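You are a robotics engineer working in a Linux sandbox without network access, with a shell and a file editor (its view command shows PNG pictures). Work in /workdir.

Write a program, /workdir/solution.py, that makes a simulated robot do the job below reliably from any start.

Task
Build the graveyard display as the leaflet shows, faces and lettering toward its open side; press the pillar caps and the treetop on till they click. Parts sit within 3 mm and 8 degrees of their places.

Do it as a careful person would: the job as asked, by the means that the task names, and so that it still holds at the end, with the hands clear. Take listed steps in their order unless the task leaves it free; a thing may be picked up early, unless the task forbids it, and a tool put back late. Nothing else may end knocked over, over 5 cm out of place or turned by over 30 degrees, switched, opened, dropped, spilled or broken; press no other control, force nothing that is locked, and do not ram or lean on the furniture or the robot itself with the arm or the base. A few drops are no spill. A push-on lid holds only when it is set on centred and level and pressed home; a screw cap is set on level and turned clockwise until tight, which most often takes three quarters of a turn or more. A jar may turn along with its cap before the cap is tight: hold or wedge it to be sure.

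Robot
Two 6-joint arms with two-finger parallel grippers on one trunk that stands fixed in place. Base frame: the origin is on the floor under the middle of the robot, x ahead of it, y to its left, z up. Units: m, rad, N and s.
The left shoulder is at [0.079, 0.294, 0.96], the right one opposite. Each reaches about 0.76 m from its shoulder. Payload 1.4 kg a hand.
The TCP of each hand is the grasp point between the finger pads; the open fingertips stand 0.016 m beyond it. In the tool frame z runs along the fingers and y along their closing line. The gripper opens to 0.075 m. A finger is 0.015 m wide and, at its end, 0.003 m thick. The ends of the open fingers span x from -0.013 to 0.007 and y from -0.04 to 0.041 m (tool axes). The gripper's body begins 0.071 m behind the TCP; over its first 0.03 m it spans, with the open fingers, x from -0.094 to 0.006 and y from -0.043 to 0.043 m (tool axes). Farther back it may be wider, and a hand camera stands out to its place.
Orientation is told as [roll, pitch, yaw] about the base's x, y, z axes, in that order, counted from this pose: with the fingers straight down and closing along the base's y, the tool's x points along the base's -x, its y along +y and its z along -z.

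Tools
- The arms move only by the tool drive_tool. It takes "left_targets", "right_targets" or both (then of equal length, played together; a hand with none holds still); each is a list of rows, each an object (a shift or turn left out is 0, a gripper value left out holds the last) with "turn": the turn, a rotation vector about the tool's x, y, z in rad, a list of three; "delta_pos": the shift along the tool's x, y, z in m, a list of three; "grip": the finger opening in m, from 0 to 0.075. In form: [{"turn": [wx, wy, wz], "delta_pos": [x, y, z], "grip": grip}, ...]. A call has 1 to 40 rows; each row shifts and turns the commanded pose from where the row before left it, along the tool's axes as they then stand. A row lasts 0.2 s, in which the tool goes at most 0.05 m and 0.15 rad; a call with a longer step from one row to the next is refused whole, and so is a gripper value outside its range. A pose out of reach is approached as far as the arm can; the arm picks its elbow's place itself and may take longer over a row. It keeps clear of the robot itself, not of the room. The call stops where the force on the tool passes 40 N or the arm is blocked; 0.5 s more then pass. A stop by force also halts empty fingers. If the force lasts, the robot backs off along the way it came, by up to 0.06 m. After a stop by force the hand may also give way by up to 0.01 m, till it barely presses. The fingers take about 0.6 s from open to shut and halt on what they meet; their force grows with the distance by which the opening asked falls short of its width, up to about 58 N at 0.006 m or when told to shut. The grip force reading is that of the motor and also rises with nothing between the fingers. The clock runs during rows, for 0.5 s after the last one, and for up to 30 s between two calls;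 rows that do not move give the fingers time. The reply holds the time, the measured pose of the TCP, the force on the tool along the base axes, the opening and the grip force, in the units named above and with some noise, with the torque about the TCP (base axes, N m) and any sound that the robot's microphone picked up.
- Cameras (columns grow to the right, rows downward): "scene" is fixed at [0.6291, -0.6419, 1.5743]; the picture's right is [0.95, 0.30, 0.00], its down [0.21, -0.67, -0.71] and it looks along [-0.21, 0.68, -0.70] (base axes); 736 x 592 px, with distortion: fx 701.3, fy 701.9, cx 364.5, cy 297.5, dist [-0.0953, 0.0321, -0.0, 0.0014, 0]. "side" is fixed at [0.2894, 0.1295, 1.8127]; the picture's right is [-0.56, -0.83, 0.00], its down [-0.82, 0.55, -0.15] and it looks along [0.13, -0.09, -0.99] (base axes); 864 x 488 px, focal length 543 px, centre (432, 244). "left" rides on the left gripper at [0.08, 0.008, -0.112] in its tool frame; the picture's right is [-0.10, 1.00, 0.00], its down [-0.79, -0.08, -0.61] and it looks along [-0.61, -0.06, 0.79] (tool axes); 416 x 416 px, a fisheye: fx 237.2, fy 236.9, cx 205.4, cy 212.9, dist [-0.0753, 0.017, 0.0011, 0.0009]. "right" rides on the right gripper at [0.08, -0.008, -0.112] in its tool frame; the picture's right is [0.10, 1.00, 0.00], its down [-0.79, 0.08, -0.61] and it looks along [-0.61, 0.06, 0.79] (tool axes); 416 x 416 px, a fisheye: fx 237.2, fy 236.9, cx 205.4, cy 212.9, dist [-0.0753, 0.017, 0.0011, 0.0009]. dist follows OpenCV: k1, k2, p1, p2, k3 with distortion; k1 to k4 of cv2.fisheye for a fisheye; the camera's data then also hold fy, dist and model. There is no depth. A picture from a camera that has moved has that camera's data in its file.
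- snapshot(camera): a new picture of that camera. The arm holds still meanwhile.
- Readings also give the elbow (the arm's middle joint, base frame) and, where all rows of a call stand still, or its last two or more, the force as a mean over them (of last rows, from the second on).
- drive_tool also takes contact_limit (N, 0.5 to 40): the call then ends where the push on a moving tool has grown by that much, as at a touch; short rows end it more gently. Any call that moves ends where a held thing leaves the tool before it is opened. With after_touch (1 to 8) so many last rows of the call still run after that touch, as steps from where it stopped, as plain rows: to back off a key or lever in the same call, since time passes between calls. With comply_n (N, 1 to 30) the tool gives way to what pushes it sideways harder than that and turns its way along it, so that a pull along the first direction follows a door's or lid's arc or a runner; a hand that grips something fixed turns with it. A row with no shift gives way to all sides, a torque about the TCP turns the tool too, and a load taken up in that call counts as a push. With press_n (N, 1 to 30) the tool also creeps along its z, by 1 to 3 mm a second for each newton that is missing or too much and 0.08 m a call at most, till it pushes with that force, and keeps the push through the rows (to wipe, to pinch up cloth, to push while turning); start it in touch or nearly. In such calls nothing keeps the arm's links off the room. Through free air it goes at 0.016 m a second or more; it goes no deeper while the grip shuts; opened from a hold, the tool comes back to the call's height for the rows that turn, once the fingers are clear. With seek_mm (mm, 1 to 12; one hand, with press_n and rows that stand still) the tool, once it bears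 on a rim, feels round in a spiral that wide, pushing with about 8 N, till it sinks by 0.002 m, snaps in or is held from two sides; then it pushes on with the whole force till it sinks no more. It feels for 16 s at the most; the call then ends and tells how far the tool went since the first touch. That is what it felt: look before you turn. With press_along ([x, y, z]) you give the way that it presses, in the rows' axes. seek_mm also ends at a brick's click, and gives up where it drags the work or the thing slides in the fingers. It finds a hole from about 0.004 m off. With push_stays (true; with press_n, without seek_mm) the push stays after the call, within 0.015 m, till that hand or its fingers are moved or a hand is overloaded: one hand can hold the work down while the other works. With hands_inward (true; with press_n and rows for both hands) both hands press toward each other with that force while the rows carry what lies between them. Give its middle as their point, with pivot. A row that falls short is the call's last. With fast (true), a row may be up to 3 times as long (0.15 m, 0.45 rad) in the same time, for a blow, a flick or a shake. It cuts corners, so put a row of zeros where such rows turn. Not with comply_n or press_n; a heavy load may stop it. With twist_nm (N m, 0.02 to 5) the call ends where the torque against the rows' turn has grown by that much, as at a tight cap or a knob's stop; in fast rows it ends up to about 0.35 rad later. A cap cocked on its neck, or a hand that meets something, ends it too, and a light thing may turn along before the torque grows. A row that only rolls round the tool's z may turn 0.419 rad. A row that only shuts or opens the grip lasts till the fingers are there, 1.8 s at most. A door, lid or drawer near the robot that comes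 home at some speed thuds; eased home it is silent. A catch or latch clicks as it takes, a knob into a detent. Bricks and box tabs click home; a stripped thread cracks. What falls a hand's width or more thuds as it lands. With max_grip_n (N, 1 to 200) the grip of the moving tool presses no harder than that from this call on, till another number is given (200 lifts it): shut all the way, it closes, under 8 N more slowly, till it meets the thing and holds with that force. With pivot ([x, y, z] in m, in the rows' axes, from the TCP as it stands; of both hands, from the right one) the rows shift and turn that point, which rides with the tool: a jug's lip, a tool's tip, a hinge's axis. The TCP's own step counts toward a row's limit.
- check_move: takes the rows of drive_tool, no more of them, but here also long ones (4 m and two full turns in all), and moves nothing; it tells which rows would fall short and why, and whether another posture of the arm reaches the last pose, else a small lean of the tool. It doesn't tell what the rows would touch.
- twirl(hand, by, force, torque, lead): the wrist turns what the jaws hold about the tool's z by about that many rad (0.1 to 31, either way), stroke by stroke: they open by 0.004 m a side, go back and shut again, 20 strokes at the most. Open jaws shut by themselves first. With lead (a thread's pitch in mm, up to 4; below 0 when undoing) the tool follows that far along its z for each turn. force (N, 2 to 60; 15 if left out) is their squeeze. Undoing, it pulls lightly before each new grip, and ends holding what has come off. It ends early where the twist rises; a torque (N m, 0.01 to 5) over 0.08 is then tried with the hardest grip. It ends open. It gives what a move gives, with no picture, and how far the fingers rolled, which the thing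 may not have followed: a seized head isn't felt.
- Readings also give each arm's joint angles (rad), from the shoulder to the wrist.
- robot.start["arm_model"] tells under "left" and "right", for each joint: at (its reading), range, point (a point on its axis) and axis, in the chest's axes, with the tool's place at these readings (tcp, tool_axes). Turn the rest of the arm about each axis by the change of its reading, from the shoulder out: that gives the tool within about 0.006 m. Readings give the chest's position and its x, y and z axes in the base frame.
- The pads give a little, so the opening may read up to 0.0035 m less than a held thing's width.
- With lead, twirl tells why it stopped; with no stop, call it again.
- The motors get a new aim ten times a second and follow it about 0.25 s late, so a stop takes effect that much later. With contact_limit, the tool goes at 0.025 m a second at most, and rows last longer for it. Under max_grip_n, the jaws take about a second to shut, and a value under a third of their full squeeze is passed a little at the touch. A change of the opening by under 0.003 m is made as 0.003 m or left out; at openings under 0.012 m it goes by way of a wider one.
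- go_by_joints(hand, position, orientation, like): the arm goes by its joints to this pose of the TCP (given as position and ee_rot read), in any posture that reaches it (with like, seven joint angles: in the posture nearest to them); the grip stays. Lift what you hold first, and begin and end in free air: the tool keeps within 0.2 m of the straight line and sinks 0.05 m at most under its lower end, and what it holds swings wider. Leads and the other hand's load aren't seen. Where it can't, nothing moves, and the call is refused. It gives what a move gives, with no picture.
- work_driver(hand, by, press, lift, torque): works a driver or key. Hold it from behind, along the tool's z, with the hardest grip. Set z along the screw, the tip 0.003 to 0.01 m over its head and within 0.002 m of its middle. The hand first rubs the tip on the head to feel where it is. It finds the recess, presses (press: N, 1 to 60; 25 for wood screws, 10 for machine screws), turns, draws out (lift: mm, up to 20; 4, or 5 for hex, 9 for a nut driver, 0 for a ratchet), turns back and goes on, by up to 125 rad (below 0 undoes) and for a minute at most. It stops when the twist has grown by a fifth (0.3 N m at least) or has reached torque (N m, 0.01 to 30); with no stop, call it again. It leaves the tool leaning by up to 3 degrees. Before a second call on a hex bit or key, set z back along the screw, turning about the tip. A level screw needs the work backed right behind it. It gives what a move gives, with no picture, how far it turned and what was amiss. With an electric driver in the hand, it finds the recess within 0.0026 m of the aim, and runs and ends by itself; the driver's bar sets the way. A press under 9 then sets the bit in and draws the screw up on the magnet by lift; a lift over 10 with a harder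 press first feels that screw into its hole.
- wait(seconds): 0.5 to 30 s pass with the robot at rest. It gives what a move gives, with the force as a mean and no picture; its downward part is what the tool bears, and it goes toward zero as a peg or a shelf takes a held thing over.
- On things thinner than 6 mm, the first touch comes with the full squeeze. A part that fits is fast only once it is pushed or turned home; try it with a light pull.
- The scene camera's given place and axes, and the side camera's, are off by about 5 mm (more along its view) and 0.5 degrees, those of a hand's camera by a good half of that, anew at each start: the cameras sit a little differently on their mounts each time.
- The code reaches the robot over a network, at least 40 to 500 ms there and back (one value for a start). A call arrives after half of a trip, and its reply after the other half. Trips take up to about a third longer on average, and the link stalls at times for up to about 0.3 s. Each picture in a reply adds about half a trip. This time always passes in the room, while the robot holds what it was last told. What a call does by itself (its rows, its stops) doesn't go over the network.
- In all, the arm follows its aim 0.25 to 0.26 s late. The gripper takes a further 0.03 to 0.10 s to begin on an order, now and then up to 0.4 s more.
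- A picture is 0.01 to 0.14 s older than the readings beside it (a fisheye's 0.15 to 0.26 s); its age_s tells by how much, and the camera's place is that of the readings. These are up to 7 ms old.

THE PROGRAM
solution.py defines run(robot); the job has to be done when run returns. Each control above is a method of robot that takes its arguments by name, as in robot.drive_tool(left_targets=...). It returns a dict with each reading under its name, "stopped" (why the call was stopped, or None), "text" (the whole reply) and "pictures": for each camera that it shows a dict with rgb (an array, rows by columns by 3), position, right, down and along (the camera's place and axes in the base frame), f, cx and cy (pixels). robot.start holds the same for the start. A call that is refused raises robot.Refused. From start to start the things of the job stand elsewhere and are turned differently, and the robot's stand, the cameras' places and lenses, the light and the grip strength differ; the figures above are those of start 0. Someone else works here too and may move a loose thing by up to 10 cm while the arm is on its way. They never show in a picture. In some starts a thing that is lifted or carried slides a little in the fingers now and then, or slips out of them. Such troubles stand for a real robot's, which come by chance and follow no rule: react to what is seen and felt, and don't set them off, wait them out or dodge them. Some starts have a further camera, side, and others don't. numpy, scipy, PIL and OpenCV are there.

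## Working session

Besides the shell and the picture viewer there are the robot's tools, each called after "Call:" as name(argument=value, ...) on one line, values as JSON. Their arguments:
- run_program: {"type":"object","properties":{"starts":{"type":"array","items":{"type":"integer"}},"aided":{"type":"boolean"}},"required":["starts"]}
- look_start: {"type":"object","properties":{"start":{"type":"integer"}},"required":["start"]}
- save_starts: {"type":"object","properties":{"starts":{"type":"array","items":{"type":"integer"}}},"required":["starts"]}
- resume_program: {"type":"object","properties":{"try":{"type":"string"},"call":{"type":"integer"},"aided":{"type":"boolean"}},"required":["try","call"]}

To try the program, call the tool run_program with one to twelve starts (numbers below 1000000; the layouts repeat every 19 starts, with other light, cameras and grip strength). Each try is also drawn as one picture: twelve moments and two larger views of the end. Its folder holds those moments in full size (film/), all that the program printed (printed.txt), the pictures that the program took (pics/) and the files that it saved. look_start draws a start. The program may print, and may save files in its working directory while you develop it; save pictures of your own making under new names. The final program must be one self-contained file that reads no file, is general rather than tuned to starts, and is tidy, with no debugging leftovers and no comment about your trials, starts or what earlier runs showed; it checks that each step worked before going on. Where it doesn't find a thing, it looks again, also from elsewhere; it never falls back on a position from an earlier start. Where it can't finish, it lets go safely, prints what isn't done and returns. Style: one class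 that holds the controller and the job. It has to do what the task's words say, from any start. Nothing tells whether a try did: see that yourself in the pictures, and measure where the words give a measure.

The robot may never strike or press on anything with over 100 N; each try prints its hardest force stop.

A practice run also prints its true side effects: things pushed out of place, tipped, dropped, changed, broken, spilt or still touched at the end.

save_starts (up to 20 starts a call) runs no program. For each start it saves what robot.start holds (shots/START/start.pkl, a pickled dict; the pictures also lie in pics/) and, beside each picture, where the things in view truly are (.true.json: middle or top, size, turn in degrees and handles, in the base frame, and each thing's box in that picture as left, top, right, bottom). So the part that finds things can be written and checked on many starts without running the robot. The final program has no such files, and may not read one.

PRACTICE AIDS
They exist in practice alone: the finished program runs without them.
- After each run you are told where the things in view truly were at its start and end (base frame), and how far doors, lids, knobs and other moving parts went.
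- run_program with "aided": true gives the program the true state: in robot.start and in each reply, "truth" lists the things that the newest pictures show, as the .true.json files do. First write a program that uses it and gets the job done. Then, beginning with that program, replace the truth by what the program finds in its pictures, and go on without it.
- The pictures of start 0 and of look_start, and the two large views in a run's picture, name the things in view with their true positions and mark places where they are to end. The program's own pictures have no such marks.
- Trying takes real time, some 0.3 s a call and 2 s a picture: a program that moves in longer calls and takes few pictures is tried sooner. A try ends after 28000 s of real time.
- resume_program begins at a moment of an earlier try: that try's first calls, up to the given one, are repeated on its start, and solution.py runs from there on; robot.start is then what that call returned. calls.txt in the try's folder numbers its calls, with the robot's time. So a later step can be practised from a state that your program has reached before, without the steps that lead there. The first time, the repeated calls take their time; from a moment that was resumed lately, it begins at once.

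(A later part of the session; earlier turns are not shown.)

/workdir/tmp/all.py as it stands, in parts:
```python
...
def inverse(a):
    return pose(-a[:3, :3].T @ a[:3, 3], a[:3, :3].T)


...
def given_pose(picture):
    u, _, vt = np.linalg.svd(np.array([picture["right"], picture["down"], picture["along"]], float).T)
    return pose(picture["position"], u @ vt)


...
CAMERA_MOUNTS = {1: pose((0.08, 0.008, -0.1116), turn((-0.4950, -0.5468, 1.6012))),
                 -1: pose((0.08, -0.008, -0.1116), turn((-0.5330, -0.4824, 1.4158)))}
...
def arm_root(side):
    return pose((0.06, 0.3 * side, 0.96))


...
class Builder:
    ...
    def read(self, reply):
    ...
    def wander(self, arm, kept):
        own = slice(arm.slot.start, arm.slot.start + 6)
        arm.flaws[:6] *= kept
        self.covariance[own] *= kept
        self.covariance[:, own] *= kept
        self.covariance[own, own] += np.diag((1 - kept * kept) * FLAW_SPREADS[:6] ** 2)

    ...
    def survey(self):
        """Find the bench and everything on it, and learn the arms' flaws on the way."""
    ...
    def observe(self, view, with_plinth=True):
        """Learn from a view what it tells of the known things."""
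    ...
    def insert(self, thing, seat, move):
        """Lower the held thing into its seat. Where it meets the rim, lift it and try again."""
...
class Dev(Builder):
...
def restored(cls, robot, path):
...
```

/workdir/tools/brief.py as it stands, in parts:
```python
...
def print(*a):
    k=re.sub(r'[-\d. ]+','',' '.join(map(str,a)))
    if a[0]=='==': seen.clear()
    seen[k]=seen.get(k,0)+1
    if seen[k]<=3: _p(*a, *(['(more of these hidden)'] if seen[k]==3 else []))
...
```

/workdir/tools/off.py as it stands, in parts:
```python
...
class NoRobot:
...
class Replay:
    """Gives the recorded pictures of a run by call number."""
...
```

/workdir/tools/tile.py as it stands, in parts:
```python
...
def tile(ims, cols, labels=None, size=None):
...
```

View /workdir/tmp/a.png

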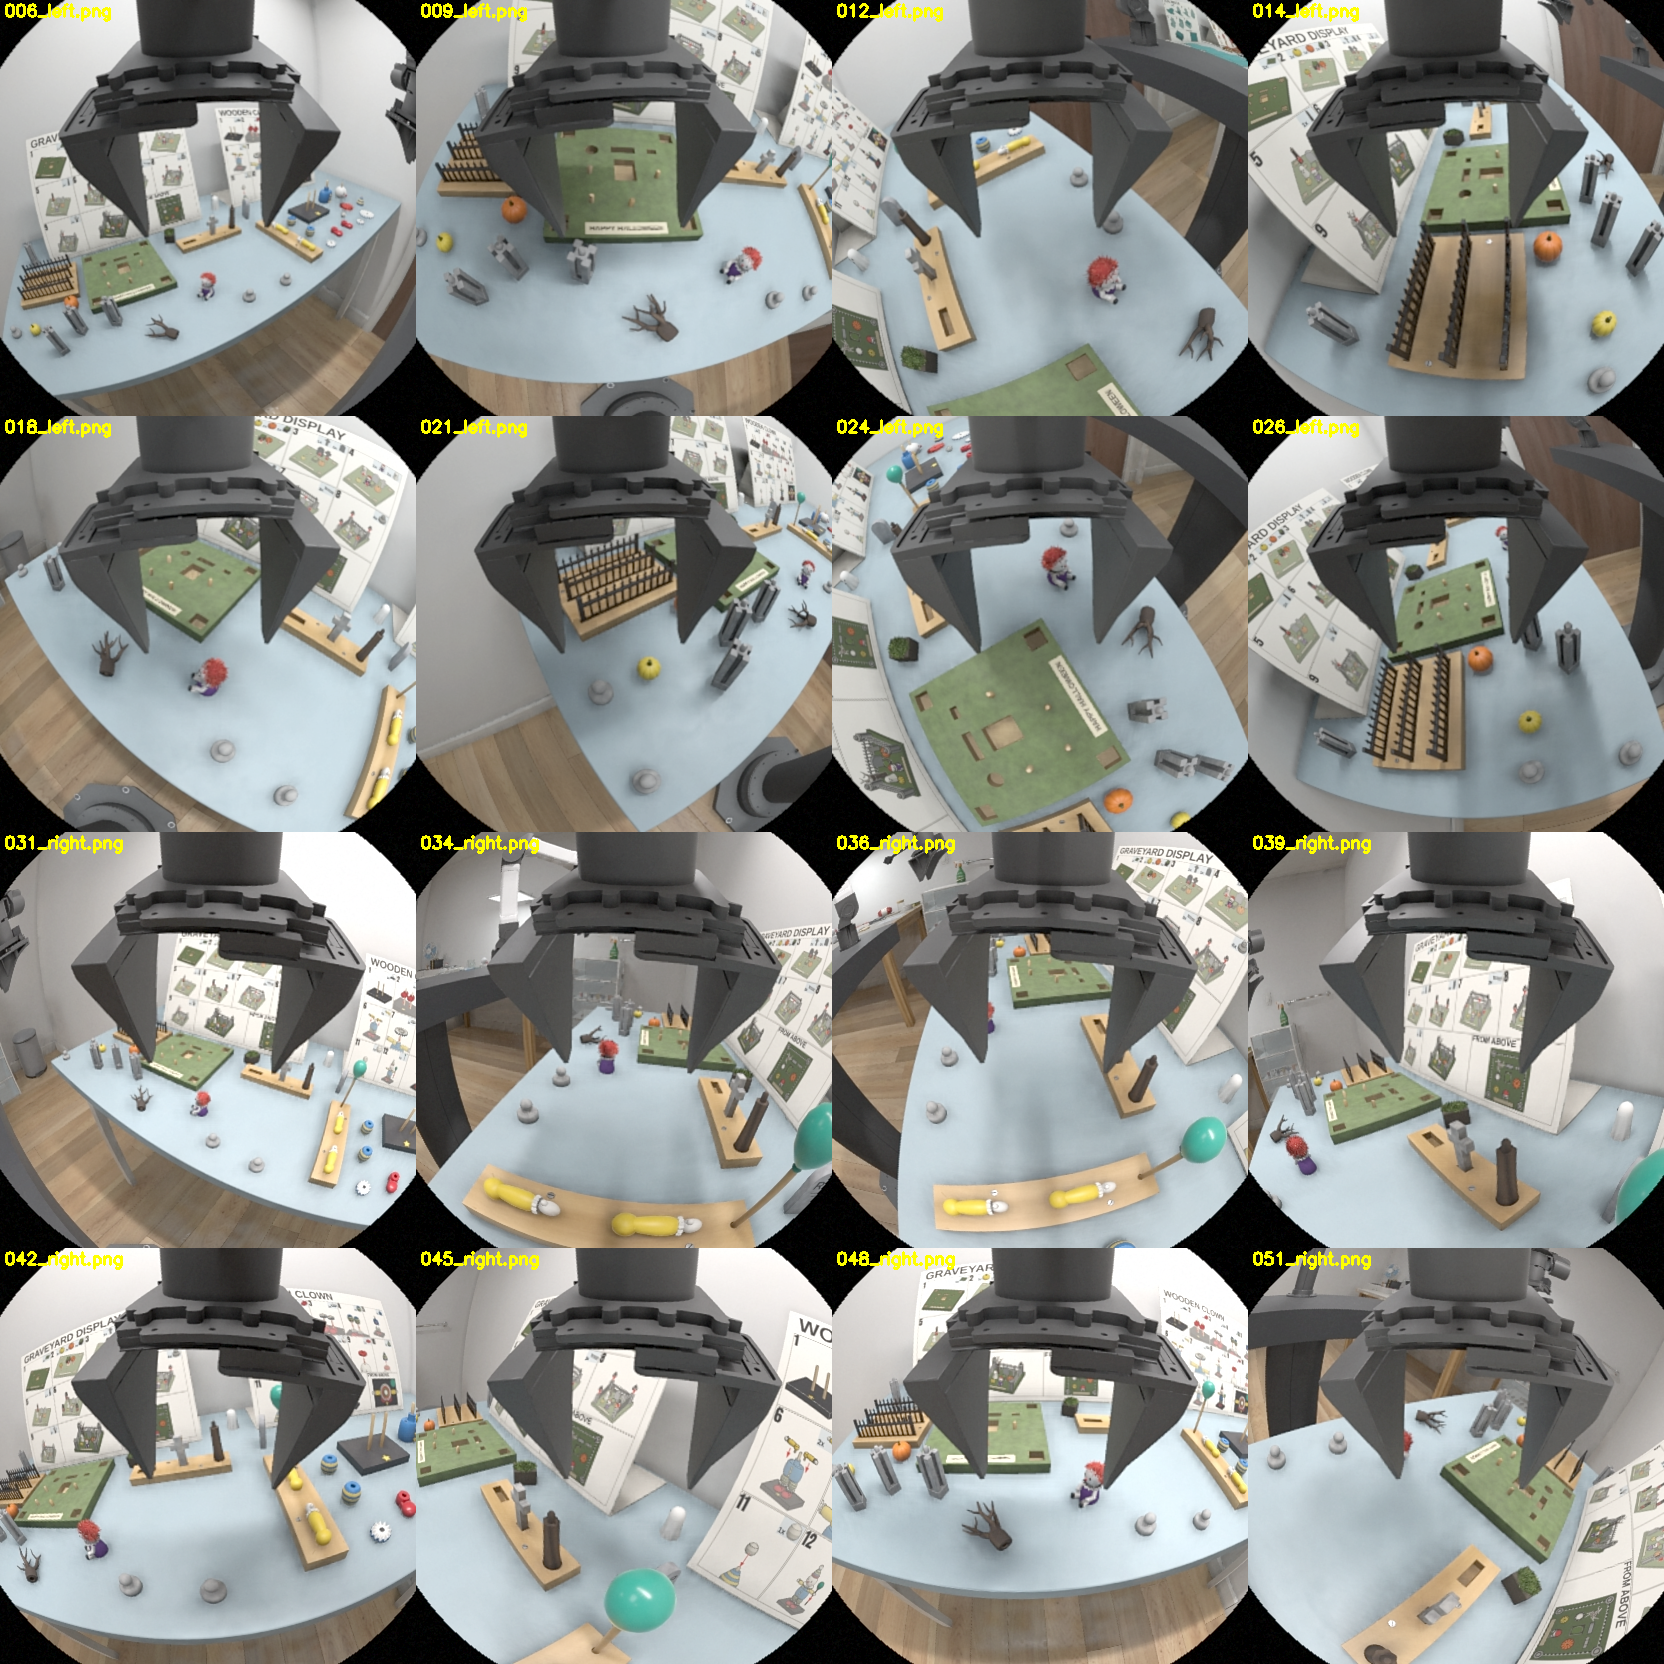

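Call:
run_program(starts=[405])

```text
start 405: the program ran to its end; ended at 741 s after 336 calls; force stops 0; side effects: none; picture: runs/098_start405/film.png
truly, at the start (base frame, m): display plinth middle [0.574, 0.132, 0.753], turned -89.0 degrees; stone pillar middle [0.425, 0.283, 0.772], turned 27.0 degrees; stone pillar middle [0.457, 0.176, 0.772], turned 67.0 degrees; stone pillar middle [0.706, 0.357, 0.772], turned -50.0 degrees; stone pillar middle [0.458, 0.242, 0.772], turned -128.0 degrees; fence panel middle [0.635, 0.305, 0.766], turned -90.0 degrees; fence panel middle [0.597, 0.305, 0.766], turned -90.0 degrees; fence panel middle [0.559, 0.305, 0.766], turned -90.0 degrees; headstone middle [0.645, -0.223, 0.767], turned -15.0 degrees; stone cross middle [0.6, -0.091, 0.773], turned -90.0 degrees; tree trunk middle [0.6, -0.145, 0.78], turned -90.0 degrees; moss mound middle [0.649, -0.002, 0.753], turned -114.0 degrees; orange model pumpkin middle [0.52, 0.252, 0.755], turned 160.0 degrees; yellow model pumpkin middle [0.476, 0.337, 0.752], turned 94.0 degrees; model ghost middle [0.738, -0.182, 0.76], turned 156.0 degrees; tiny doll middle [0.449, 0.011, 0.762], turned -155.0 degrees
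truly, at the end (base frame, m): display plinth middle [0.442, 0.128, 0.753], turned -87.0 degrees; stone pillar middle [0.425, 0.283, 0.772], turned 27.0 degrees; stone pillar middle [0.393, 0.336, 0.772], turned 120.0 degrees; stone pillar middle [0.706, 0.357, 0.772], turned -50.0 degrees; stone pillar middle [0.458, 0.242, 0.772], turned -128.0 degrees; fence panel middle [0.635, 0.305, 0.766], turned -90.0 degrees; fence panel middle [0.597, 0.305, 0.766], turned -90.0 degrees; fence panel middle [0.559, 0.305, 0.766], turned -90.0 degrees; headstone middle [0.48, 0.126, 0.771], turned -87.0 degrees; stone cross middle [0.481, 0.088, 0.773], turned -87.0 degrees; tree trunk middle [0.476, 0.166, 0.779], turned -58.0 degrees; moss mound middle [0.446, 0.124, 0.757], turned 92.0 degrees; orange model pumpkin middle [0.438, 0.086, 0.771], turned 128.0 degrees; yellow model pumpkin middle [0.398, 0.162, 0.768], turned 58.0 degrees; model ghost middle [0.439, 0.166, 0.776], turned -89.0 degrees; tiny doll middle [0.393, 0.12, 0.778], turned -89.0 degrees
```

```bash
cd /workdir && grep -n "FOUND\|SIZED \|GAP" runs/098_start405/printed.txt | head -40 | cut -c1-150; grep -c snapshot runs/097_start405/calls.txt; python - <<'E'
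import sys,glob,cv2,numpy as np
sys.path.insert(0,'/workdir/tools'); from tile import tile
fs=sorted(glob.glob('/workdir/runs/097_start405/pics/*.png'))
fs=[f for f in fs if '/000_' not in f and '_end' not in f]
print([f.split('/')[-1][:-4] for f in fs[:110]])
E
grep -l "shot2" tmp/*.py | tail -5; grep -n "def snapshot" -A22 src/e_core.py
```

```text
3:4 FOUND fence [599.0 308.3 744.0] up [0.0 0.0 1.0] yaw -89 [128.4 504.8 397.0] 
4:4 FOUND fence [637.2 309.2 744.0] up [0.0 0.0 1.0] yaw -89 [49.7 334.3 232.1] 
6:4 FOUND trunk [613.1 -141.8 744.0] up [0.0 0.0 1.0] yaw -89 [95.1 127.0 119.6] 
7:4 FOUND cross [611.7 -87.5 744.0] up [0.0 0.0 1.0] yaw -89 [88.4 180.3 131.8] 
9:6 FOUND fence [569.6 306.3 744.0] up [0.0 0.0 1.0] yaw -90 [656.3 960.9 778.0] 
43:37 FOUND pillar [465.5 173.6 740.0] up [0.0 0.0 1.0] yaw 155 [5144.2 8031.7 6706.9] 
44:37 FOUND pillar [435.3 282.2 740.0] up [0.0 0.0 1.0] yaw 120 [4963.5 6683.4 5895.4] 
45:37 FOUND pillar [467.5 239.7 740.0] up [0.0 0.0 1.0] yaw 142 [4847.6 6887.2 6030.2] 
46:37 FOUND doll [456.6 6.0 740.0] up [0.0 0.0 1.0] yaw -151 [3957.8 11269.4 6314.0] 
47:37 FOUND mound [657.3 -7.2 740.0] up [0.0 0.0 1.0] yaw 65 [3636.2 5599.0 4337.3] 
48:37 FOUND headstone [650.0 -230.2 740.0] up [0.0 0.0 1.0] yaw -14 [3166.3 5376.2 4482.9] 
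49:37 FOUND cap [395.9 -127.7 740.0] up [0.0 0.0 1.0] yaw 0 [3063.2 3649.8 3511.9] 
50:37 FOUND cap [406.2 -46.2 740.0] up [0.0 0.0 1.0] yaw 9 [2449.6 3053.6 2904.2] 
51:37 FOUND orange pumpkin [531.2 249.3 740.0] up [0.0 0.0 1.0] yaw 19 [2345.5 3265.3 2613.3] 
52:37 FOUND ghost [745.3 -189.6 740.0] up [0.0 0.0 1.0] yaw 32 [2164.7 2948.4 2780.4] 
53:37 FOUND cap [491.2 385.7 740.0] up [0.0 0.0 1.0] yaw 17 [2125.1 2528.4 2403.9] 
54:37 FOUND pillar [717.8 352.7 740.0] up [0.0 0.0 1.0] yaw 130 [2006.9 3878.9 3272.9] 
55:37 FOUND treetop [394.9 95.5 748.3] up [-0.1 -1.0 0.1] yaw -48 [1732.2 6001.5 3686.6] 
56:37 FOUND yellow pumpkin [486.3 335.7 740.0] up [0.0 0.0 1.0] yaw -7 [1566.9 2115.7 1698.3] 
57:37 FOUND cap [398.5 397.7 740.0] up [0.0 0.0 1.0] yaw 2 [906.3 1102.0 1049.1] 
58:37 FOUND headstone [649.5 -230.6 740.0] up [0.0 0.0 1.0] yaw -13 [2204.9 3711.3 3113.9] 
59:37 FOUND treetop [394.7 95.2 748.3] up [-0.1 -1.0 0.1] yaw -47 [857.7 2637.5 1684.0] 
60:37 FOUND treetop [395.4 94.9 748.3] up [-0.1 -1.0 0.1] yaw -46 [5381.3 6302.7 5737.7] 
61:37 FOUND headstone [650.1 -230.2 740.0] up [0.0 0.0 1.0] yaw -14 [3079.4 5441.2 4573.3] 
62:37 FOUND pillar [717.6 352.3 740.0] up [0.0 0.0 1.0] yaw 128 [1995.2 3825.5 3240.4] 
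86:71 SIZED treetop 3 views 6 was 84 84@28 c1398 | 83@28 c7083? | 89@-161 c7129? | 94@-153 c7262?
328
['006_left', '009_left', '012_left', '014_left', '018_left', '021_left', '024_left', '026_left', '031_right', '034_right', '036_right', '039_right', '042_right', '045_right', '048_right', '051_right', '056_left', '062_left', '064_left', '069_left', '073_right', '079_right', '082_right', '086_right', '089_right', '091_right', '095_right', '099_left', '114_left', '116_left', '125_left', '129_left', '132_left', '138_left', '141_left', '143_left', '149_left', '151_left', '154_left', '160_left', '163_left', '165_left', '171_left', '173_left', '177_left', '180_left', '187_left', '190_left', '193_left', '202_left', '206_left', '209_right', '218_right', '220_right', '223_right', '233_right', '236_right', '239_left', '242_left', '244_left', '246_left', '248_left', '266_left', '270_left', '274_left', '276_left', '278_left', '282_left', '284_left', '286_left', '298_left', '300_left', '303_left', '306_left', '308_left', '310_left', '312_left', '314_left', '317_left', '325_left', '327_left', '329_left', '332_left', '334_left', '336_left', '339_left', '341_left', '350_left', '352_left', '354_left', '356_left', '358_left', '361_left', '363_left', '365_left', '367_left', '369_left', '372_left', '374_left', '377_left', '385_left', '387_left', '390_left', '393_left', '396_left', '399_left', '401_left', '410_left', '412_left', '414_left']
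tmp/t316.py
tmp/t77.py
tmp/t78.py
tmp/t79.py
tmp/t86.py
281:    def snapshot(self, arm):
282-        picture = self.robot.snapshot(camera=arm.name)["pictures"][arm.name]
283-        tool = inverse(arm_root(arm.side)) @ given_pose(picture) @ inverse(CAMERA_MOUNTS[arm.side])
284-        arm.angles, arm.bias = solve_arm(arm.side, tool)[0], arm.position - tool[:3, 3]
285-        view = self.blank_view(arm, self.where(arm.camera), arm.gap - 0.5 * MM * bool(arm.held))
286-        view.image = picture["rgb"].astype(np.float32)
287-        if arm.table is None:
288-            arm.table = table_tone(view.image, view.usable)
289-        view.table, view.traits = arm.table, traits_of(view.image, arm.table)
290-        view.bare = likeness(view.traits, 0).astype(np.float32)
291-        return view
292-
293-    @staticmethod
294-    def blank_view(arm, camera, gap):
295-        lens, tool = arm.lens, inverse(arm.camera.place)
296-        palm = draw(lens, [Record(shape=PALM, place=tool)], (0, 0, lens.width, lens.height), False)[1][0]
297-        return Record(arm=arm, lens=lens, pose=camera, hand=Record(shape=hand_shape(arm.side, gap), place=tool, prior=None),
298-                      usable=lens.usable & (cv2.dilate((palm > 0).astype(np.uint8), np.ones((15, 15))) == 0))
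299-
300-    def scene(self, view, without=()):
301-        """The hand and all known bodies, in the camera's frame."""
302-        bodies = [(thing.shape, self.where(thing)) for thing in self.things if not thing.lost and thing not in without]
303-        bodies += [(BEAM, np.eye(4))] + ([(OPEN_TABLE, np.eye(4))] if self.rack.lost else [(BENCH, self.where(self.rack))])
```

```bash
cd /workdir && cat tmp/t316.py; ls runs/098_start405/state_* | head -5; cat > tmp/t500.py <<'E'
exec(open('/workdir/tools/off.py').read())
os.chdir('/workdir/tmp/out')
RUN=sys.argv[1]; SRC=sys.argv[2]; N=int(sys.argv[3])
R=Replay(RUN); calls=sorted(R.files)
class Off(Dev):
    pics=False; k=0; quiet=True
    def park(s,arm): pass
    def travel(s,*a,**k): pass
    def next_shot(s):
        n=calls[s.k]; s.k+=1; R.at=n; name='left' if 'left' in R.files[n] else 'right'; arm=s.arms[name=='right']; p=R.snapshot(name)['pictures'][name]
        arm.position=(inverse(arm_root(arm.side)) @ given_pose(p) @ inverse(CAMERA_MOUNTS[arm.side]))[:3,3]; arm.gap=.075; arm.way=np.zeros(6); s.wander(arm,.3)
        s.robot.r=R; s.robot.n=n-1; return Dev.snapshot(s,arm)
    def snapshot(s,arm): return s.next_shot()
    def views_of(s,points,need,arms,near=.22):
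        while True: yield s.observe(s.next_shot())
    def note(s,what,*a):
        if what in('found','gap','sized'): Dev.note(s,what,*a)
s=restored(Off,NoRobot(),sorted(glob.glob(f'/workdir/runs/{SRC}/state_*.pkl'))[0])
s.survey()
print([ (t.kind.name,t.lost,t.sized) for t in s.parts if t.lost or not t.sized])
E
python tmp/t500.py 097_start405 098_start405 0 | cut -c1-150
```

```text
exec(open('/workdir/tools/off.py').read())
import io,contextlib
os.chdir('/workdir/tmp/out')
Dev.pics=False
for run in sys.argv[1:]:
  with contextlib.redirect_stdout(io.StringIO()):
    first=min(n for n in [int(x[-8:-4]) for x in glob.glob(f'/workdir/runs/{run}/state_*.pkl')] if n>25)
    s=load(run,first); R=Replay(run); views=[]
    for n in sorted(R.files):
        if n<=first: views.append(s.observe(shot2(s,R,n)))
  def show_():
    L=inverse(s.where(s.rack))@s.where(s.leaflet); return '(%.0f %.0f %.1f)'%(L[0,3]*1e3,L[1,3]*1e3,yaw_of(L)/DEG)
  out=[show_()]
  for k in range(3): s.find_leaflet(views); out.append(show_())
  s.recall(views,[s.leaflet]); P=np.array([s.where(s.leaflet)@pose((x*MM,0,0)) for x in range(-30,31,6)]); g=support(views,LEAFLET_FOOT,P)[0]
  print(run,len(views),*out,(g-g.max()).round().astype(int),int(g.max()))
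runs/098_start405/state_0000.pkl
runs/098_start405/state_0037.pkl
runs/098_start405/state_0050.pkl
runs/098_start405/state_0064.pkl
runs/098_start405/state_0071.pkl
4 FOUND fence [597.0 310.1 744.0] up [0.0 0.0 1.0] yaw -88 [177.6 505.3 440.0] 
4 FOUND fence [635.1 311.5 744.0] up [0.0 0.0 1.0] yaw -88 [100.8 326.6 272.3] 
4 FOUND trunk [616.8 -139.8 744.0] up [0.0 0.0 1.0] yaw -88 [98.0 128.1 125.2] 
4 FOUND cross [614.8 -85.5 744.0] up [0.0 0.0 1.0] yaw -88 [80.7 177.8 128.8] 
6 FOUND fence [568.9 308.3 744.0] up [0.0 0.0 1.0] yaw -90 [617.7 945.4 752.2] 
35 FOUND pillar [433.9 281.9 740.0] up [0.0 0.0 1.0] yaw 120 [5822.5 7700.6 6931.4] 
35 FOUND treetop [395.2 95.0 748.3] up [-0.1 -1.0 0.1] yaw -46 [5599.9 6914.0 6086.5] 
35 FOUND pillar [466.9 240.2 740.0] up [0.0 0.0 1.0] yaw 52 [5348.8 7199.0 6497.8] 
35 FOUND doll [457.0 6.8 740.0] up [0.0 0.0 1.0] yaw -157 [5043.7 11468.3 7222.6] 
35 FOUND pillar [465.3 174.0 740.0] up [0.0 0.0 1.0] yaw 156 [4558.4 7215.8 6341.2] 
35 FOUND mound [657.5 -6.2 740.0] up [0.0 0.0 1.0] yaw 63 [3640.0 5285.0 4122.4] 
35 FOUND cap [406.5 -46.0 740.0] up [0.0 0.0 1.0] yaw 10 [3397.7 4024.5 3906.3] 
35 FOUND cap [396.0 -127.0 740.0] up [0.0 0.0 1.0] yaw -17 [3302.2 3868.1 3746.1] 
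35 FOUND orange pumpkin [529.7 250.0 740.0] up [0.0 0.0 1.0] yaw 9 [2681.3 3641.6 2930.0] 
35 FOUND cap [490.5 386.1 740.0] up [0.0 0.0 1.0] yaw 24 [1856.7 2447.1 2193.7] 
35 FOUND ghost [746.1 -188.3 740.0] up [0.0 0.0 1.0] yaw 9 [1819.7 2489.1 2306.1] 
35 FOUND headstone [719.8 355.5 740.0] up [0.0 0.0 1.0] yaw 16 [1778.4 2548.2 2361.8] 
35 FOUND yellow pumpkin [486.1 336.2 740.0] up [0.0 0.0 1.0] yaw 10 [1605.3 2168.8 1741.7] 
35 FOUND cap [397.9 398.2 740.0] up [0.0 0.0 1.0] yaw -18 [1399.4 1656.9 1593.1] 
35 FOUND pillar [648.8 -223.6 740.0] up [0.0 0.0 1.0] yaw 66 [686.7 2775.5 1816.5] 
35 FOUND pillar [648.1 -223.9 740.0] up [0.0 0.0 1.0] yaw 59 [698.7 2703.1 1782.4] 
[]
```

```bash
cd /workdir && python - <<'E'
import sys,glob,cv2,numpy as np
sys.path.insert(0,'/workdir/tools'); from tile import tile
fs=sorted(glob.glob('/workdir/runs/097_start405/pics/*.png'))
fs=[f for f in fs if '/000_' not in f and '_end' not in f]
fs=fs[16:28]+fs[57:65]
ims=[(255*(cv2.imread(f)[::-1,::-1]/255.)**.7).astype('uint8')[60:] for f in fs]
cv2.imwrite('/workdir/tmp/a.png',tile(ims,4,[f.split('/')[-1] for f in fs]))
E
```

```text
(no output)
```

View /workdir/tmp/a.png

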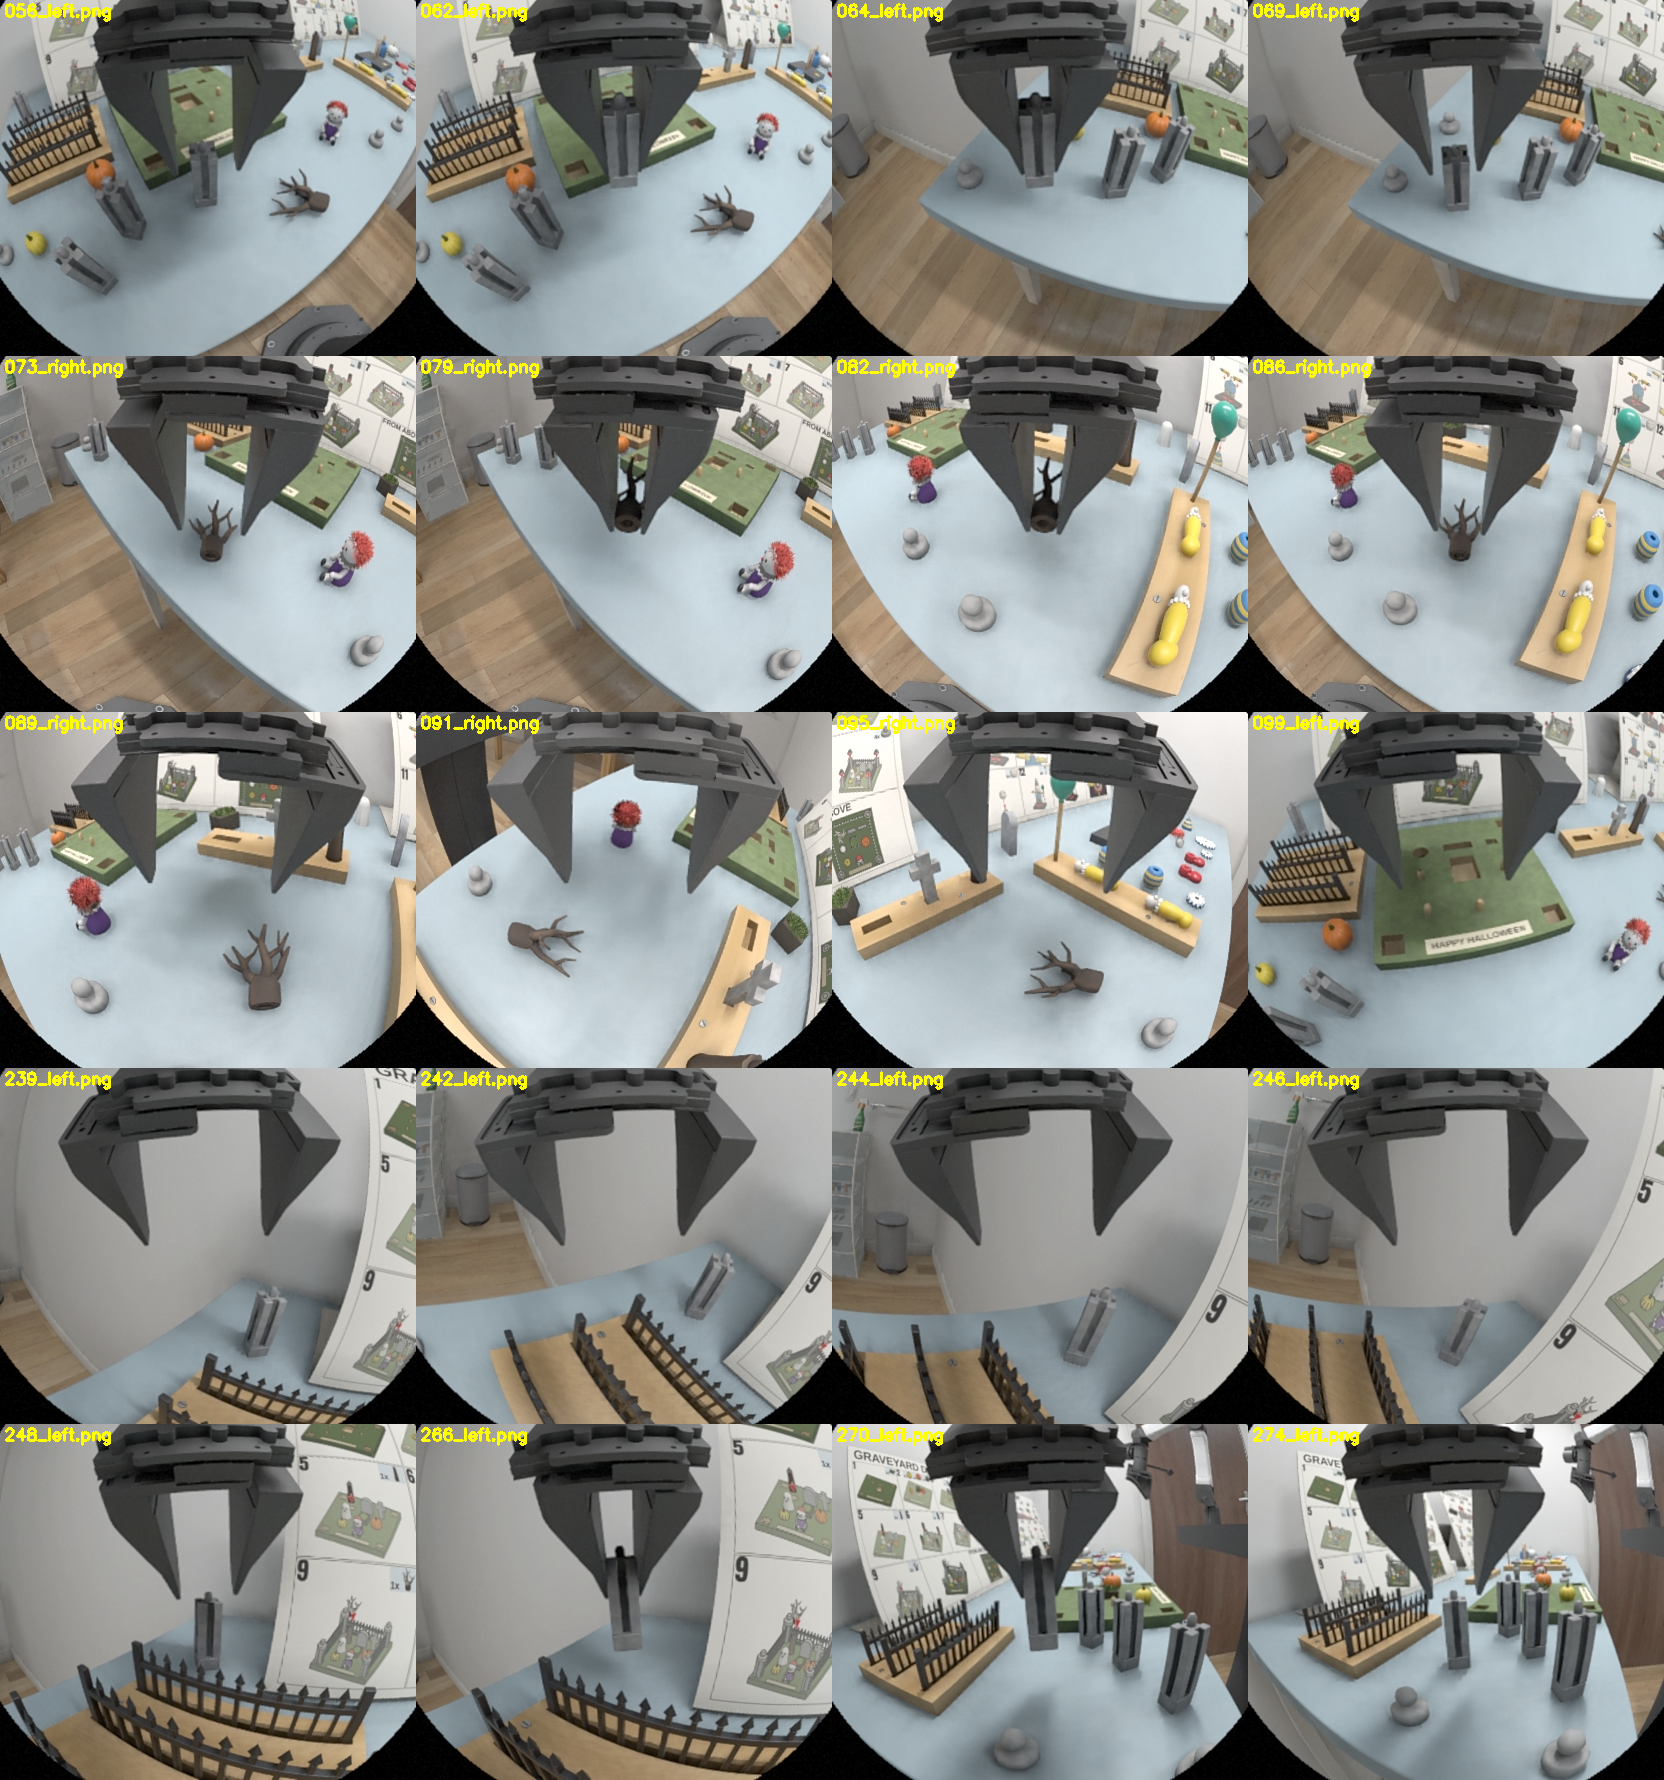

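```bash
cd /workdir && sed -n 300,470p src/e_core.py
```

```text
    def scene(self, view, without=()):
        """The hand and all known bodies, in the camera's frame."""
        bodies = [(thing.shape, self.where(thing)) for thing in self.things if not thing.lost and thing not in without]
        bodies += [(BEAM, np.eye(4))] + ([(OPEN_TABLE, np.eye(4))] if self.rack.lost else [(BENCH, self.where(self.rack))])
        return [view.hand] + [Record(shape=shape, place=inverse(view.pose) @ place) for shape, place in bodies]

    def study_hand(self, view):
        """Find how the camera sits on the hand from the fingers in its picture."""
        arm, place = view.arm, view.hand.place
        hand = Record(shape=view.hand.shape, place=place, prior=(place, np.diag(np.array([0.004] * 3 + [0.005] * 3) ** -2)),
                      roughness=lambda _: np.diag(np.array([0.5 * MM] * 3 + [0.003] * 3) ** 2))
        match(view, [hand], (40, 150, 390, 370), [5, 5, 4, 3, 2, 2, 1, 1, 0, 0, 0])
        self.fuse([sighting(arm.camera, arm, **vars(hand.evidence))])
        view.hand.place = inverse(arm.camera.place)

    def fit(self, view, thing):
        """Fit one thing's model to a view, starting from what the filter expects."""
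        arm, lens = view.arm, view.lens
        expected, spread = self.foresee(arm.camera, thing)
        values, vectors = np.linalg.eigh(spread)
        steps, place = (vectors * np.sqrt(values)).T, expected
        doubt = max(np.abs(to_pixels(lens, apply(nudged(place, step), thing.shape.frame))
                           - to_pixels(lens, apply(place, thing.shape.frame))).mean() for step in steps)
        if doubt > 3.5 and not (thing is arm.held and thing.kind.name == "fence"):
            steps = steps @ (both(view.pose[:3, :3]) @ lever(place[:3, :3] @ thing.shape.middle)).T
            place = inverse(view.pose) @ climb([view], thing.kind.dots, (view.pose @ place)[None], steps, self.chance, 90)[0]
            doubt = 2 + 0.05 * doubt
        box = pixel_box(lens, apply(place, thing.shape.frame), 8 + 4 * doubt)
        if box is None:
            return None
        riders = [other for other in self.things if other.parent is thing and not other.lost]
        body = Record(shape=model(thing.shape.solids + [part for other in riders for part in moved(other.shape.solids, other.place)]),
                      place=place, prior=(expected, np.linalg.inv(2 * spread)), roughness=lambda place: model_spread(thing, place))
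        copy = match(view, [body] + self.backdrop(view, box, [thing] + riders), box,
                     [level for level in (6, 4, 4, 3, 2, 2, 1.5) if level < 2.5 * doubt] + [1, 0.5, 0, 0])
        mine = (copy.spread.get(1, 0) > 0.3) & view.usable[box[1]:box[3], box[0]:box[2]]
        if mine.sum() < 30:
            return None
        found = sighting(arm.camera, thing, **vars(body.evidence))
        gain, covered, _ = support([view], thing.kind.dots, (view.pose @ body.place)[None])[:, 0]
        found.copy, found.backing = copy, 1.0 if thing is arm.held else gain / (covered + 1)
        found.misfit = float(np.mean(np.log1p(copy.misfit[mine] / 6)))
        found.surprise = self.surprise(found)
        return found

    def contest(self, view, thing, priors, levels):
        """Fit a thing to a view from each of several priors. Gives the bodies, with misfits that can be compared."""
        bodies = [Record(shape=thing.shape, place=prior[0], prior=prior, roughness=lambda place: model_spread(thing, place))
                  for prior in priors]
        box = pixel_box(view.lens, np.vstack([apply(body.place, thing.shape.frame) for body in bodies]), 6)
        backdrop, usable = self.backdrop(view, box, [thing]), view.usable[box[1]:box[3], box[0]:box[2]]
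        for body in bodies:
            body.misfit = np.log1p(match(view, [body] + backdrop, box, levels).misfit[usable] / 6).sum()
        return bodies

    def backdrop(self, view, box, without):
        """The hand, and as one body all other known things that reach into a box of the view."""
        solids = []
        for thing in self.things:
            if thing not in without and not thing.lost:
                seen = inverse(view.pose) @ self.where(thing)
                if pixel_box(view.lens, apply(seen, thing.shape.frame), 0, box):
                    solids += moved(thing.shape.solids, seen)
        return [view.hand] + ([Record(shape=model(solids), place=np.eye(4), prior=None)] if solids else [])

    def foresee(self, camera, thing):
        """The pose in which a camera should see a thing, and its spread."""
        expected, jacobian = self.relate(camera, thing)
        return expected, jacobian @ self.covariance @ jacobian.T + np.diag(np.array([0.3 * MM] * 3 + [0.003] * 3) ** 2)

    def surprise(self, found):
        """By how many spreads a sighting is off what the filter expects."""
        expected, spread = self.foresee(found.origin, found.frame)
        step = difference(found.place, expected)
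        return float(np.sqrt(step @ np.linalg.solve(spread, step)))

    def unsettle(self, arm, found):
        """Put what is surprising in a sighting down to a passing flaw of the arm, so that it leaves no lasting mark."""
        wandering = arm.slot.start + np.arange(6)
        for times in (1, 2, 4, 8, 16, 32):
            if self.surprise(found) > 4.5:
                self.covariance[wandering, wandering] += (times * FLAW_SPREADS[:6]) ** 2

    def track(self, view, thing, slack, about=None):
        """Update a thing's pose from a view, allowing for a move by the slack if need be. Tells whether it is there.

        A held thing keeps its pose if the slack only leads the fit astray."""
        view.pose = self.where(view.arm.camera)
        expect(view, self.scene(view, [thing] if thing in self.parts and thing.parent is None else self.parts + [thing]))
        found = first = self.fit(view, thing)
        known = self.covariance.copy()
        amiss = found and (found.misfit > 0.8 or found.surprise > 4.5 or found.backing < -0.1)
        if amiss or found and thing in self.parts and found.backing < 0.25 * thing.kind.vivid:
            self.loosen(thing, slack, about)
            found = self.fit(view, thing)
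            if not amiss and not (found and found.backing > first.backing + 0.15):
                found, self.covariance = first, known.copy()
        if found and found.surprise > 5.5 and np.any(slack):
            self.loosen(thing, np.multiply(slack, found.surprise / 2), about)
            found = self.fit(view, thing)
        self.note("track", view, thing, found)
        if thing is view.arm.held and first and first.misfit < 0.6 and (not found or found.misfit > first.misfit + 0.12):
            self.covariance = known
            return True
        riders = sum(other.parent is thing for other in self.parts)
        if not found or found.backing < -0.1 or found.misfit > (0.9 if found.surprise < 5.5 else 0.3 + 0.01 * riders):
            self.covariance = known
            return False
        self.unsettle(view.arm, found)
        self.fuse([found])
        view.pose = self.where(view.arm.camera)
        return True

    def in_sight(self, view, thing):
        """How many pixels of a thing the view should show, as last expected."""
        return 0 if thing.lost else support([view], thing.kind.dots, self.where(thing)[None])[1, 0]

    def in_plain_sight(self, view, thing):
        """Whether the view should show a fair part of a thing, not hidden by other parts."""
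        expect(view, self.scene(view, [thing]))
        shown = self.in_sight(view, thing)
        expect(view, self.scene(view, self.parts))
        return shown > max(150, 0.6 * self.in_sight(view, thing))

    def screened(self, view, thing, share=0.4):
        """Whether other things leave less than a share of what the hand leaves to be seen of a thing."""
        expect(view, [view.hand])
        unhindered = self.in_sight(view, thing)
        expect(view, self.scene(view, [thing]))
        return self.in_sight(view, thing) < share * unhindered

    def notice_gaps(self, view):
        """Count loose parts as lost, and the display as in doubt, if the view shows the bare ground in their places."""
        expect(view, self.scene(view, self.parts))
        for thing in self.parts:
            if not thing.lost and not thing.fast and thing.parent not in self.arms:
                gain, covered, _ = support([view], thing.kind.dots, self.where(thing)[None])[:, 0]
                if gain < -0.62 * covered - 15 and self.in_plain_sight(view, thing):
                    self.note("gap", thing, gain, covered)
                    if thing in self.seated.values():
                        self.doubtful = True
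                    else:
                        self.lose(thing)

    def lose(self, thing):
        thing.lost, thing.faced, thing.fast, thing.searches, thing.signs = True, False, False, 0, np.zeros(len(FACE_SPINS))
        self.unseat(thing)

    def unseat(self, thing):
        self.seated = {name: other for name, other in self.seated.items() if other is not thing}

    def note(self, *what):
        pass
```

```bash
cd /workdir && grep -n "KINDS = " -B22 -A26 src/b_things.py | cut -c1-170; grep -n "^def support" -A32 src/c_vision*.py | cut -d- -f3- | cut -c1-170;  grep -n "^def match" -A62 src/c_vision*.py | cut -d- -f3- | cut -c1-170
```

```text
152-X, Y, Z = np.eye(3)
153-PUMPKIN_RESTS = [(1, 0, 0.36), (1, 0, -0.25), (1, 0, -1)]
154-
155-
156-def make_kind(name, shape, turns, pinches=(), rests=(), rights=0, bulk=None, rough=0.2, vivid=1.0, face=(), tips=()):
157-    """turns: in how many yaws it looks the same. pinches: middle, yaw of the closing line (None for any) and width.
158-
159-    rests: what points up when it lies on the table. rights: from what lean, in degrees, it falls upright.
160-    rough: by how many mm the model is off. vivid: how well its paints stand out from the table.
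161-    face: marks that tell its front, as dark spots, plain spots beside them, their normal and their contrast.
162-    tips: pinches at its very top, for the pads' lower edges when the arm is stretched out level."""
163-    rests = [np.array(up) / norm(up) for up in (Z, *rests)]
164-    return Record(name=name, shape=shape, turns=turns, pinches=pinches, rights=rights, bulk=bulk or shape, grasps=None,
165-                  rough=rough * MM, vivid=vivid, face=face, tips=tips, rests=rests, usual=rests[name == "treetop"],
166-                  points=skin(bulk or shape, 0.006),
167-                  dots=dotted(shape, 240 if shape.radius < 0.06 else 900))
168-
169-
170-def upright_pinches(heights, yaw, width):
171-    return [((0, 0, z), yaw, width) for z in heights]
172-
173-
174:KINDS = {kind.name: kind for kind in [
175-    make_kind("plinth", plinth_shape(), 1, [((*(a + b) / 2, 24), np.arctan2(*(b - a)[::-1]) / DEG, norm(b - a) + 5.4)
176-                                            for a, b in zip(PEGS, PEGS[1:])], rough=0.08),
177-    make_kind("rack", rack_shape(), 2), make_kind("stand", stand_shape(), 1), make_kind("leaflet", leaflet_shape(), 1),
178-    make_kind("yellow pumpkin", pumpkin_shape("yellow", (7.5, 9.8, 11.3, 11.2, 9.2, 5), 18.3, 23.6), ROUND,
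179-              upright_pinches([8], None, 23), PUMPKIN_RESTS, 44, rough=0.4),
180-    make_kind("orange pumpkin", pumpkin_shape("orange", (8, 12.3, 14.7, 14.6, 12, 5), 23.5, 28.8), ROUND,
181-              upright_pinches([11], None, 30), PUMPKIN_RESTS, 44, rough=0.4),
182-    make_kind("mound", mound_shape(), 2, upright_pinches([10, 19.5], 0, 24) + upright_pinches([10, 19.5], 90, 32),
183-              [X, Y, -Z], 20, rough=0.3),
184-    make_kind("cross", cross_shape(), 2, upright_pinches([26, 41, 51], 90, 8) + upright_pinches([26, 53], 0, 12)
185-              + [((0, y, 41.5), 0, 28) for y in (0, -3, 3)], [Y], tips=[((0, 0, 53.5), 0, 12), ((0, 0, 53.5), 90, 8)]),
186-    make_kind("headstone", headstone_shape(), 1, upright_pinches([28, 42], 90, 10) + upright_pinches([22], 0, 30)
187-              + [((0, y, 34), 0, 30) for y in (0, -3, 3)],
188-              [X, -X, Y, -Y], face=[([(x, -5, z) for x in np.arange(-9, 10, 1.5) for z in (38.5, 41, 43.5)],
189-                                     [(x, -5, z) for x in np.arange(-8, 9, 2) for z in (21, 24, 47.5)], -Y, 0.16)]),
190-    make_kind("doll", doll_shape(), 1, upright_pinches([15.5], None, 22), [X, -X, -Y, (0, 1, 0.2)], 12,
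191-              bulk=model([solid(lathe([(11.5, 0), (11.5, 20), (10, 38), (5, 45)], sides=16), "dress"),
192-                          solid(block(0, -10, 21, 16, 0, 7), "white")]), rough=0.5, vivid=0.5),
193-    make_kind("ghost", ghost_shape(), 1, upright_pinches([12, 20], None, 22), [X, -X, Y, -Y], 18, rough=0.4,
194-              face=[([(x, y, z)], [(0.9 * x, 0.9 * y, z + 4.5), (x, y, z - 4.5), (x - 3.8, y + 1, z), (x + 3.8, y + 1, z)],
195-                     np.array([x, y, 2]) / norm([x, y, 2]), 0.6)
196-                    for x, y, z in ((-3.85, -8.9, 28.9), (3.85, -8.9, 28.9), (0, -10.3, 21.9))]),
197-    make_kind("trunk", trunk_shape(), ROUND, upright_pinches([26, 40, 54], None, 14), [X], 7,
198-              tips=[((0, 0, 57.5), None, 12.3), ((0, 0, 65.7), None, 5.6)]),
199-    make_kind("pillar", pillar_shape(), 4, upright_pinches([24, 37, 49], 0, 18), [X], 8,
200-              tips=[((0, 0, 53.5), 0, 18), ((0, 0, 53.5), 45, 25)]),
src/c_vision2.py:79:def support(views, dots, places):
    """For each pose of a shape: how many pixels it accounts for better than the known scene does, less those
    that it accounts for worse; how many it covers; and how many of these have its paint."""
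    if len(places) * len(dots.paints) > 2e5:
        return np.hstack([support(views, dots, half) for half in np.array_split(places, 2)])
    totals = np.zeros((3, len(places)))
    rises = places[:, 2, :3].astype(np.float32) @ (dots.normals / np.linalg.norm(dots.normals, axis=0))
    for view in views:
        seen = np.moveaxis((inverse(view.pose) @ places)[:, :3], 1, 0).astype(np.float32)
        points = seen[..., :3] @ dots.points + seen[..., 3:]
        facing = -np.sum(points * (seen[..., :3] @ dots.normals), 0)
        owners, numbers = np.nonzero(facing > 0)
        pixels, distances, clear = glimpse(view, points[:, owners, numbers])
        owners, numbers, pixels = owners[clear], numbers[clear], pixels[clear]
        areas = facing[owners, numbers] * view.lens.fx ** 2 / distances[clear] ** 3
        alike = likeness(view.traits[pixels], dots.paints[numbers], rises[owners, numbers])
        alike = np.where(dots.paints[numbers] >= CLUTTER, 0.75 * (1 - view.bare[pixels]), alike)
        explained = view.explained[pixels]
        for total, share in zip(totals, (alike - explained - 0.3 * (1 - alike) * (1 - explained), 1, alike)):
            total += np.bincount(owners, areas * share, len(places))
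    return totals


def climb(views, dots, places, spread, chance, tries=14, rounds=8):
    """Move each pose to where the views support it best, by shrinking random steps about the shape's middle.

    The first steps are random mixtures of the rows of spread."""
    for scale in np.geomspace(1, 0.15, rounds):
        steps = scale * chance.normal(size=(len(places), tries, len(spread))) @ spread
        steps[:, 0] = 0
        turns = Rotation.from_rotvec(steps[..., 3:].reshape(-1, 3)).as_matrix().reshape(len(places), tries, 3, 3)
        trials = np.repeat(places[:, None], tries, 1)
        trials[..., :3, :3] = turns @ trials[..., :3, :3]
src/c_vision.py:231:def match(view, bodies, box, levels):
    """Nudge the bodies that have a prior (mean pose and information) until their drawing fits the view.

    levels lists the extra blur of each round, in pixels. Each such body gets its evidence."""
    lens = view.lens
    area = np.s_[box[1]:box[3], box[0]:box[2]]
    sharp = view.image[area]
    usable = view.usable[area].astype(np.float32)
    palette = make_palette(bodies, view)
    for extra in levels:
        image = blurred(sharp, extra) if extra else sharp
        nearness, faces = draw(lens, bodies, box, fine=extra < 1.2)
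        copy = imitate(image, usable, faces, palette, np.hypot(lens.blur, extra), 3.0 + 3 * extra,
                       3 if palette.light is None else 1, freedom=1 / (1 + extra * extra))
        for index, body in enumerate(bodies):
            if body.prior is None:
                continue
            normal, pull = pose_equations(lens, box, nearness, faces, palette, copy, index, body.place[:3, 3])
            trust = 0.05 / (1 + extra)
            keep = np.linalg.inv(np.eye(6) + 0.7 * trust * normal @ body.roughness(body.place))
            information = 0.35 * trust * (keep @ normal + normal @ keep.T)
            body.evidence = Record(place=body.place, information=information, pull=trust * keep @ pull)
            mean, firmness = body.prior
            step = np.linalg.solve(information + firmness, body.evidence.pull + firmness @ difference(mean, body.place))
            limit = (1.5 + 1.5 * extra) * norm(body.place[:3, 3]) / lens.fx
            moved = norm(np.cross(step[:3], body.place[:3, 3])) / norm(body.place[:3, 3])
            body.place = nudged(body.place, step * min(1.0, limit / (moved + 0.5 * body.shape.radius * norm(step[3:]) + 1e-9)))
    copy.faces, copy.palette, copy.box = faces, palette, box
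    return copy


def model_spread(thing, place):
    """Covariance of the error that a thing's imperfect model leaves in its fitted pose.

    How a slender thing that is seen from the side leans toward the camera hardly shows, nor how a panel seen edge-on is turned."""
    middle = apply(place, thing.shape.middle)
    rough, radius = thing.kind.rough, thing.shape.radius
    spread = np.diag([(0.8 * rough) ** 2] * 3 + [(2 * rough / radius) ** 2] * 3)
    spread[:3, :3] += np.outer(middle, middle) * (3 * rough / radius) ** 2
    if thing.kind.turns == ROUND:
        spread[3:, 3:] += np.outer(place[:3, 2], place[:3, 2]) * 100
    if thing.kind.name in ("cross", "headstone", "trunk", "pillar"):
        sight = middle / norm(middle)
        nod = np.cross(sight, place[:3, 2]) * 8 * DEG * np.exp(-(place[:3, 2] @ sight / 0.35) ** 2)
        spread[3:, 3:] += np.outer(nod, nod)
    if thing.kind.name == "fence":
        near_post = min(apply(place, [(-0.06, 0, 0.022), (0.06, 0, 0.022)]), key=norm)
        edge_on = np.exp(-(place[:3, 1] @ middle / norm(middle) / 0.3) ** 2)
        swing = lever(middle - near_post)[:, 3:] @ place[:3, 1] * 0.3 * edge_on
        spread += np.outer(swing, swing)
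    back = lever(place[:3, 3] - middle)
    return back @ spread @ back.T


def about_middle(shape, place, spreads):
    """Covariance of a shape's pose if it may shift by so many mm and turn about its middle by so many degrees."""
    back = lever(-place[:3, :3] @ shape.middle)
    return back @ np.diag((spreads * UNITS) ** 2) @ back.T


def sighting(origin, frame, place, information, pull=np.zeros(6)):
    """Evidence on a frame's pose as seen from origin, taken at a pose near the true one."""
    return Record(origin=origin, frame=frame, place=place, information=information, pull=pull)
```

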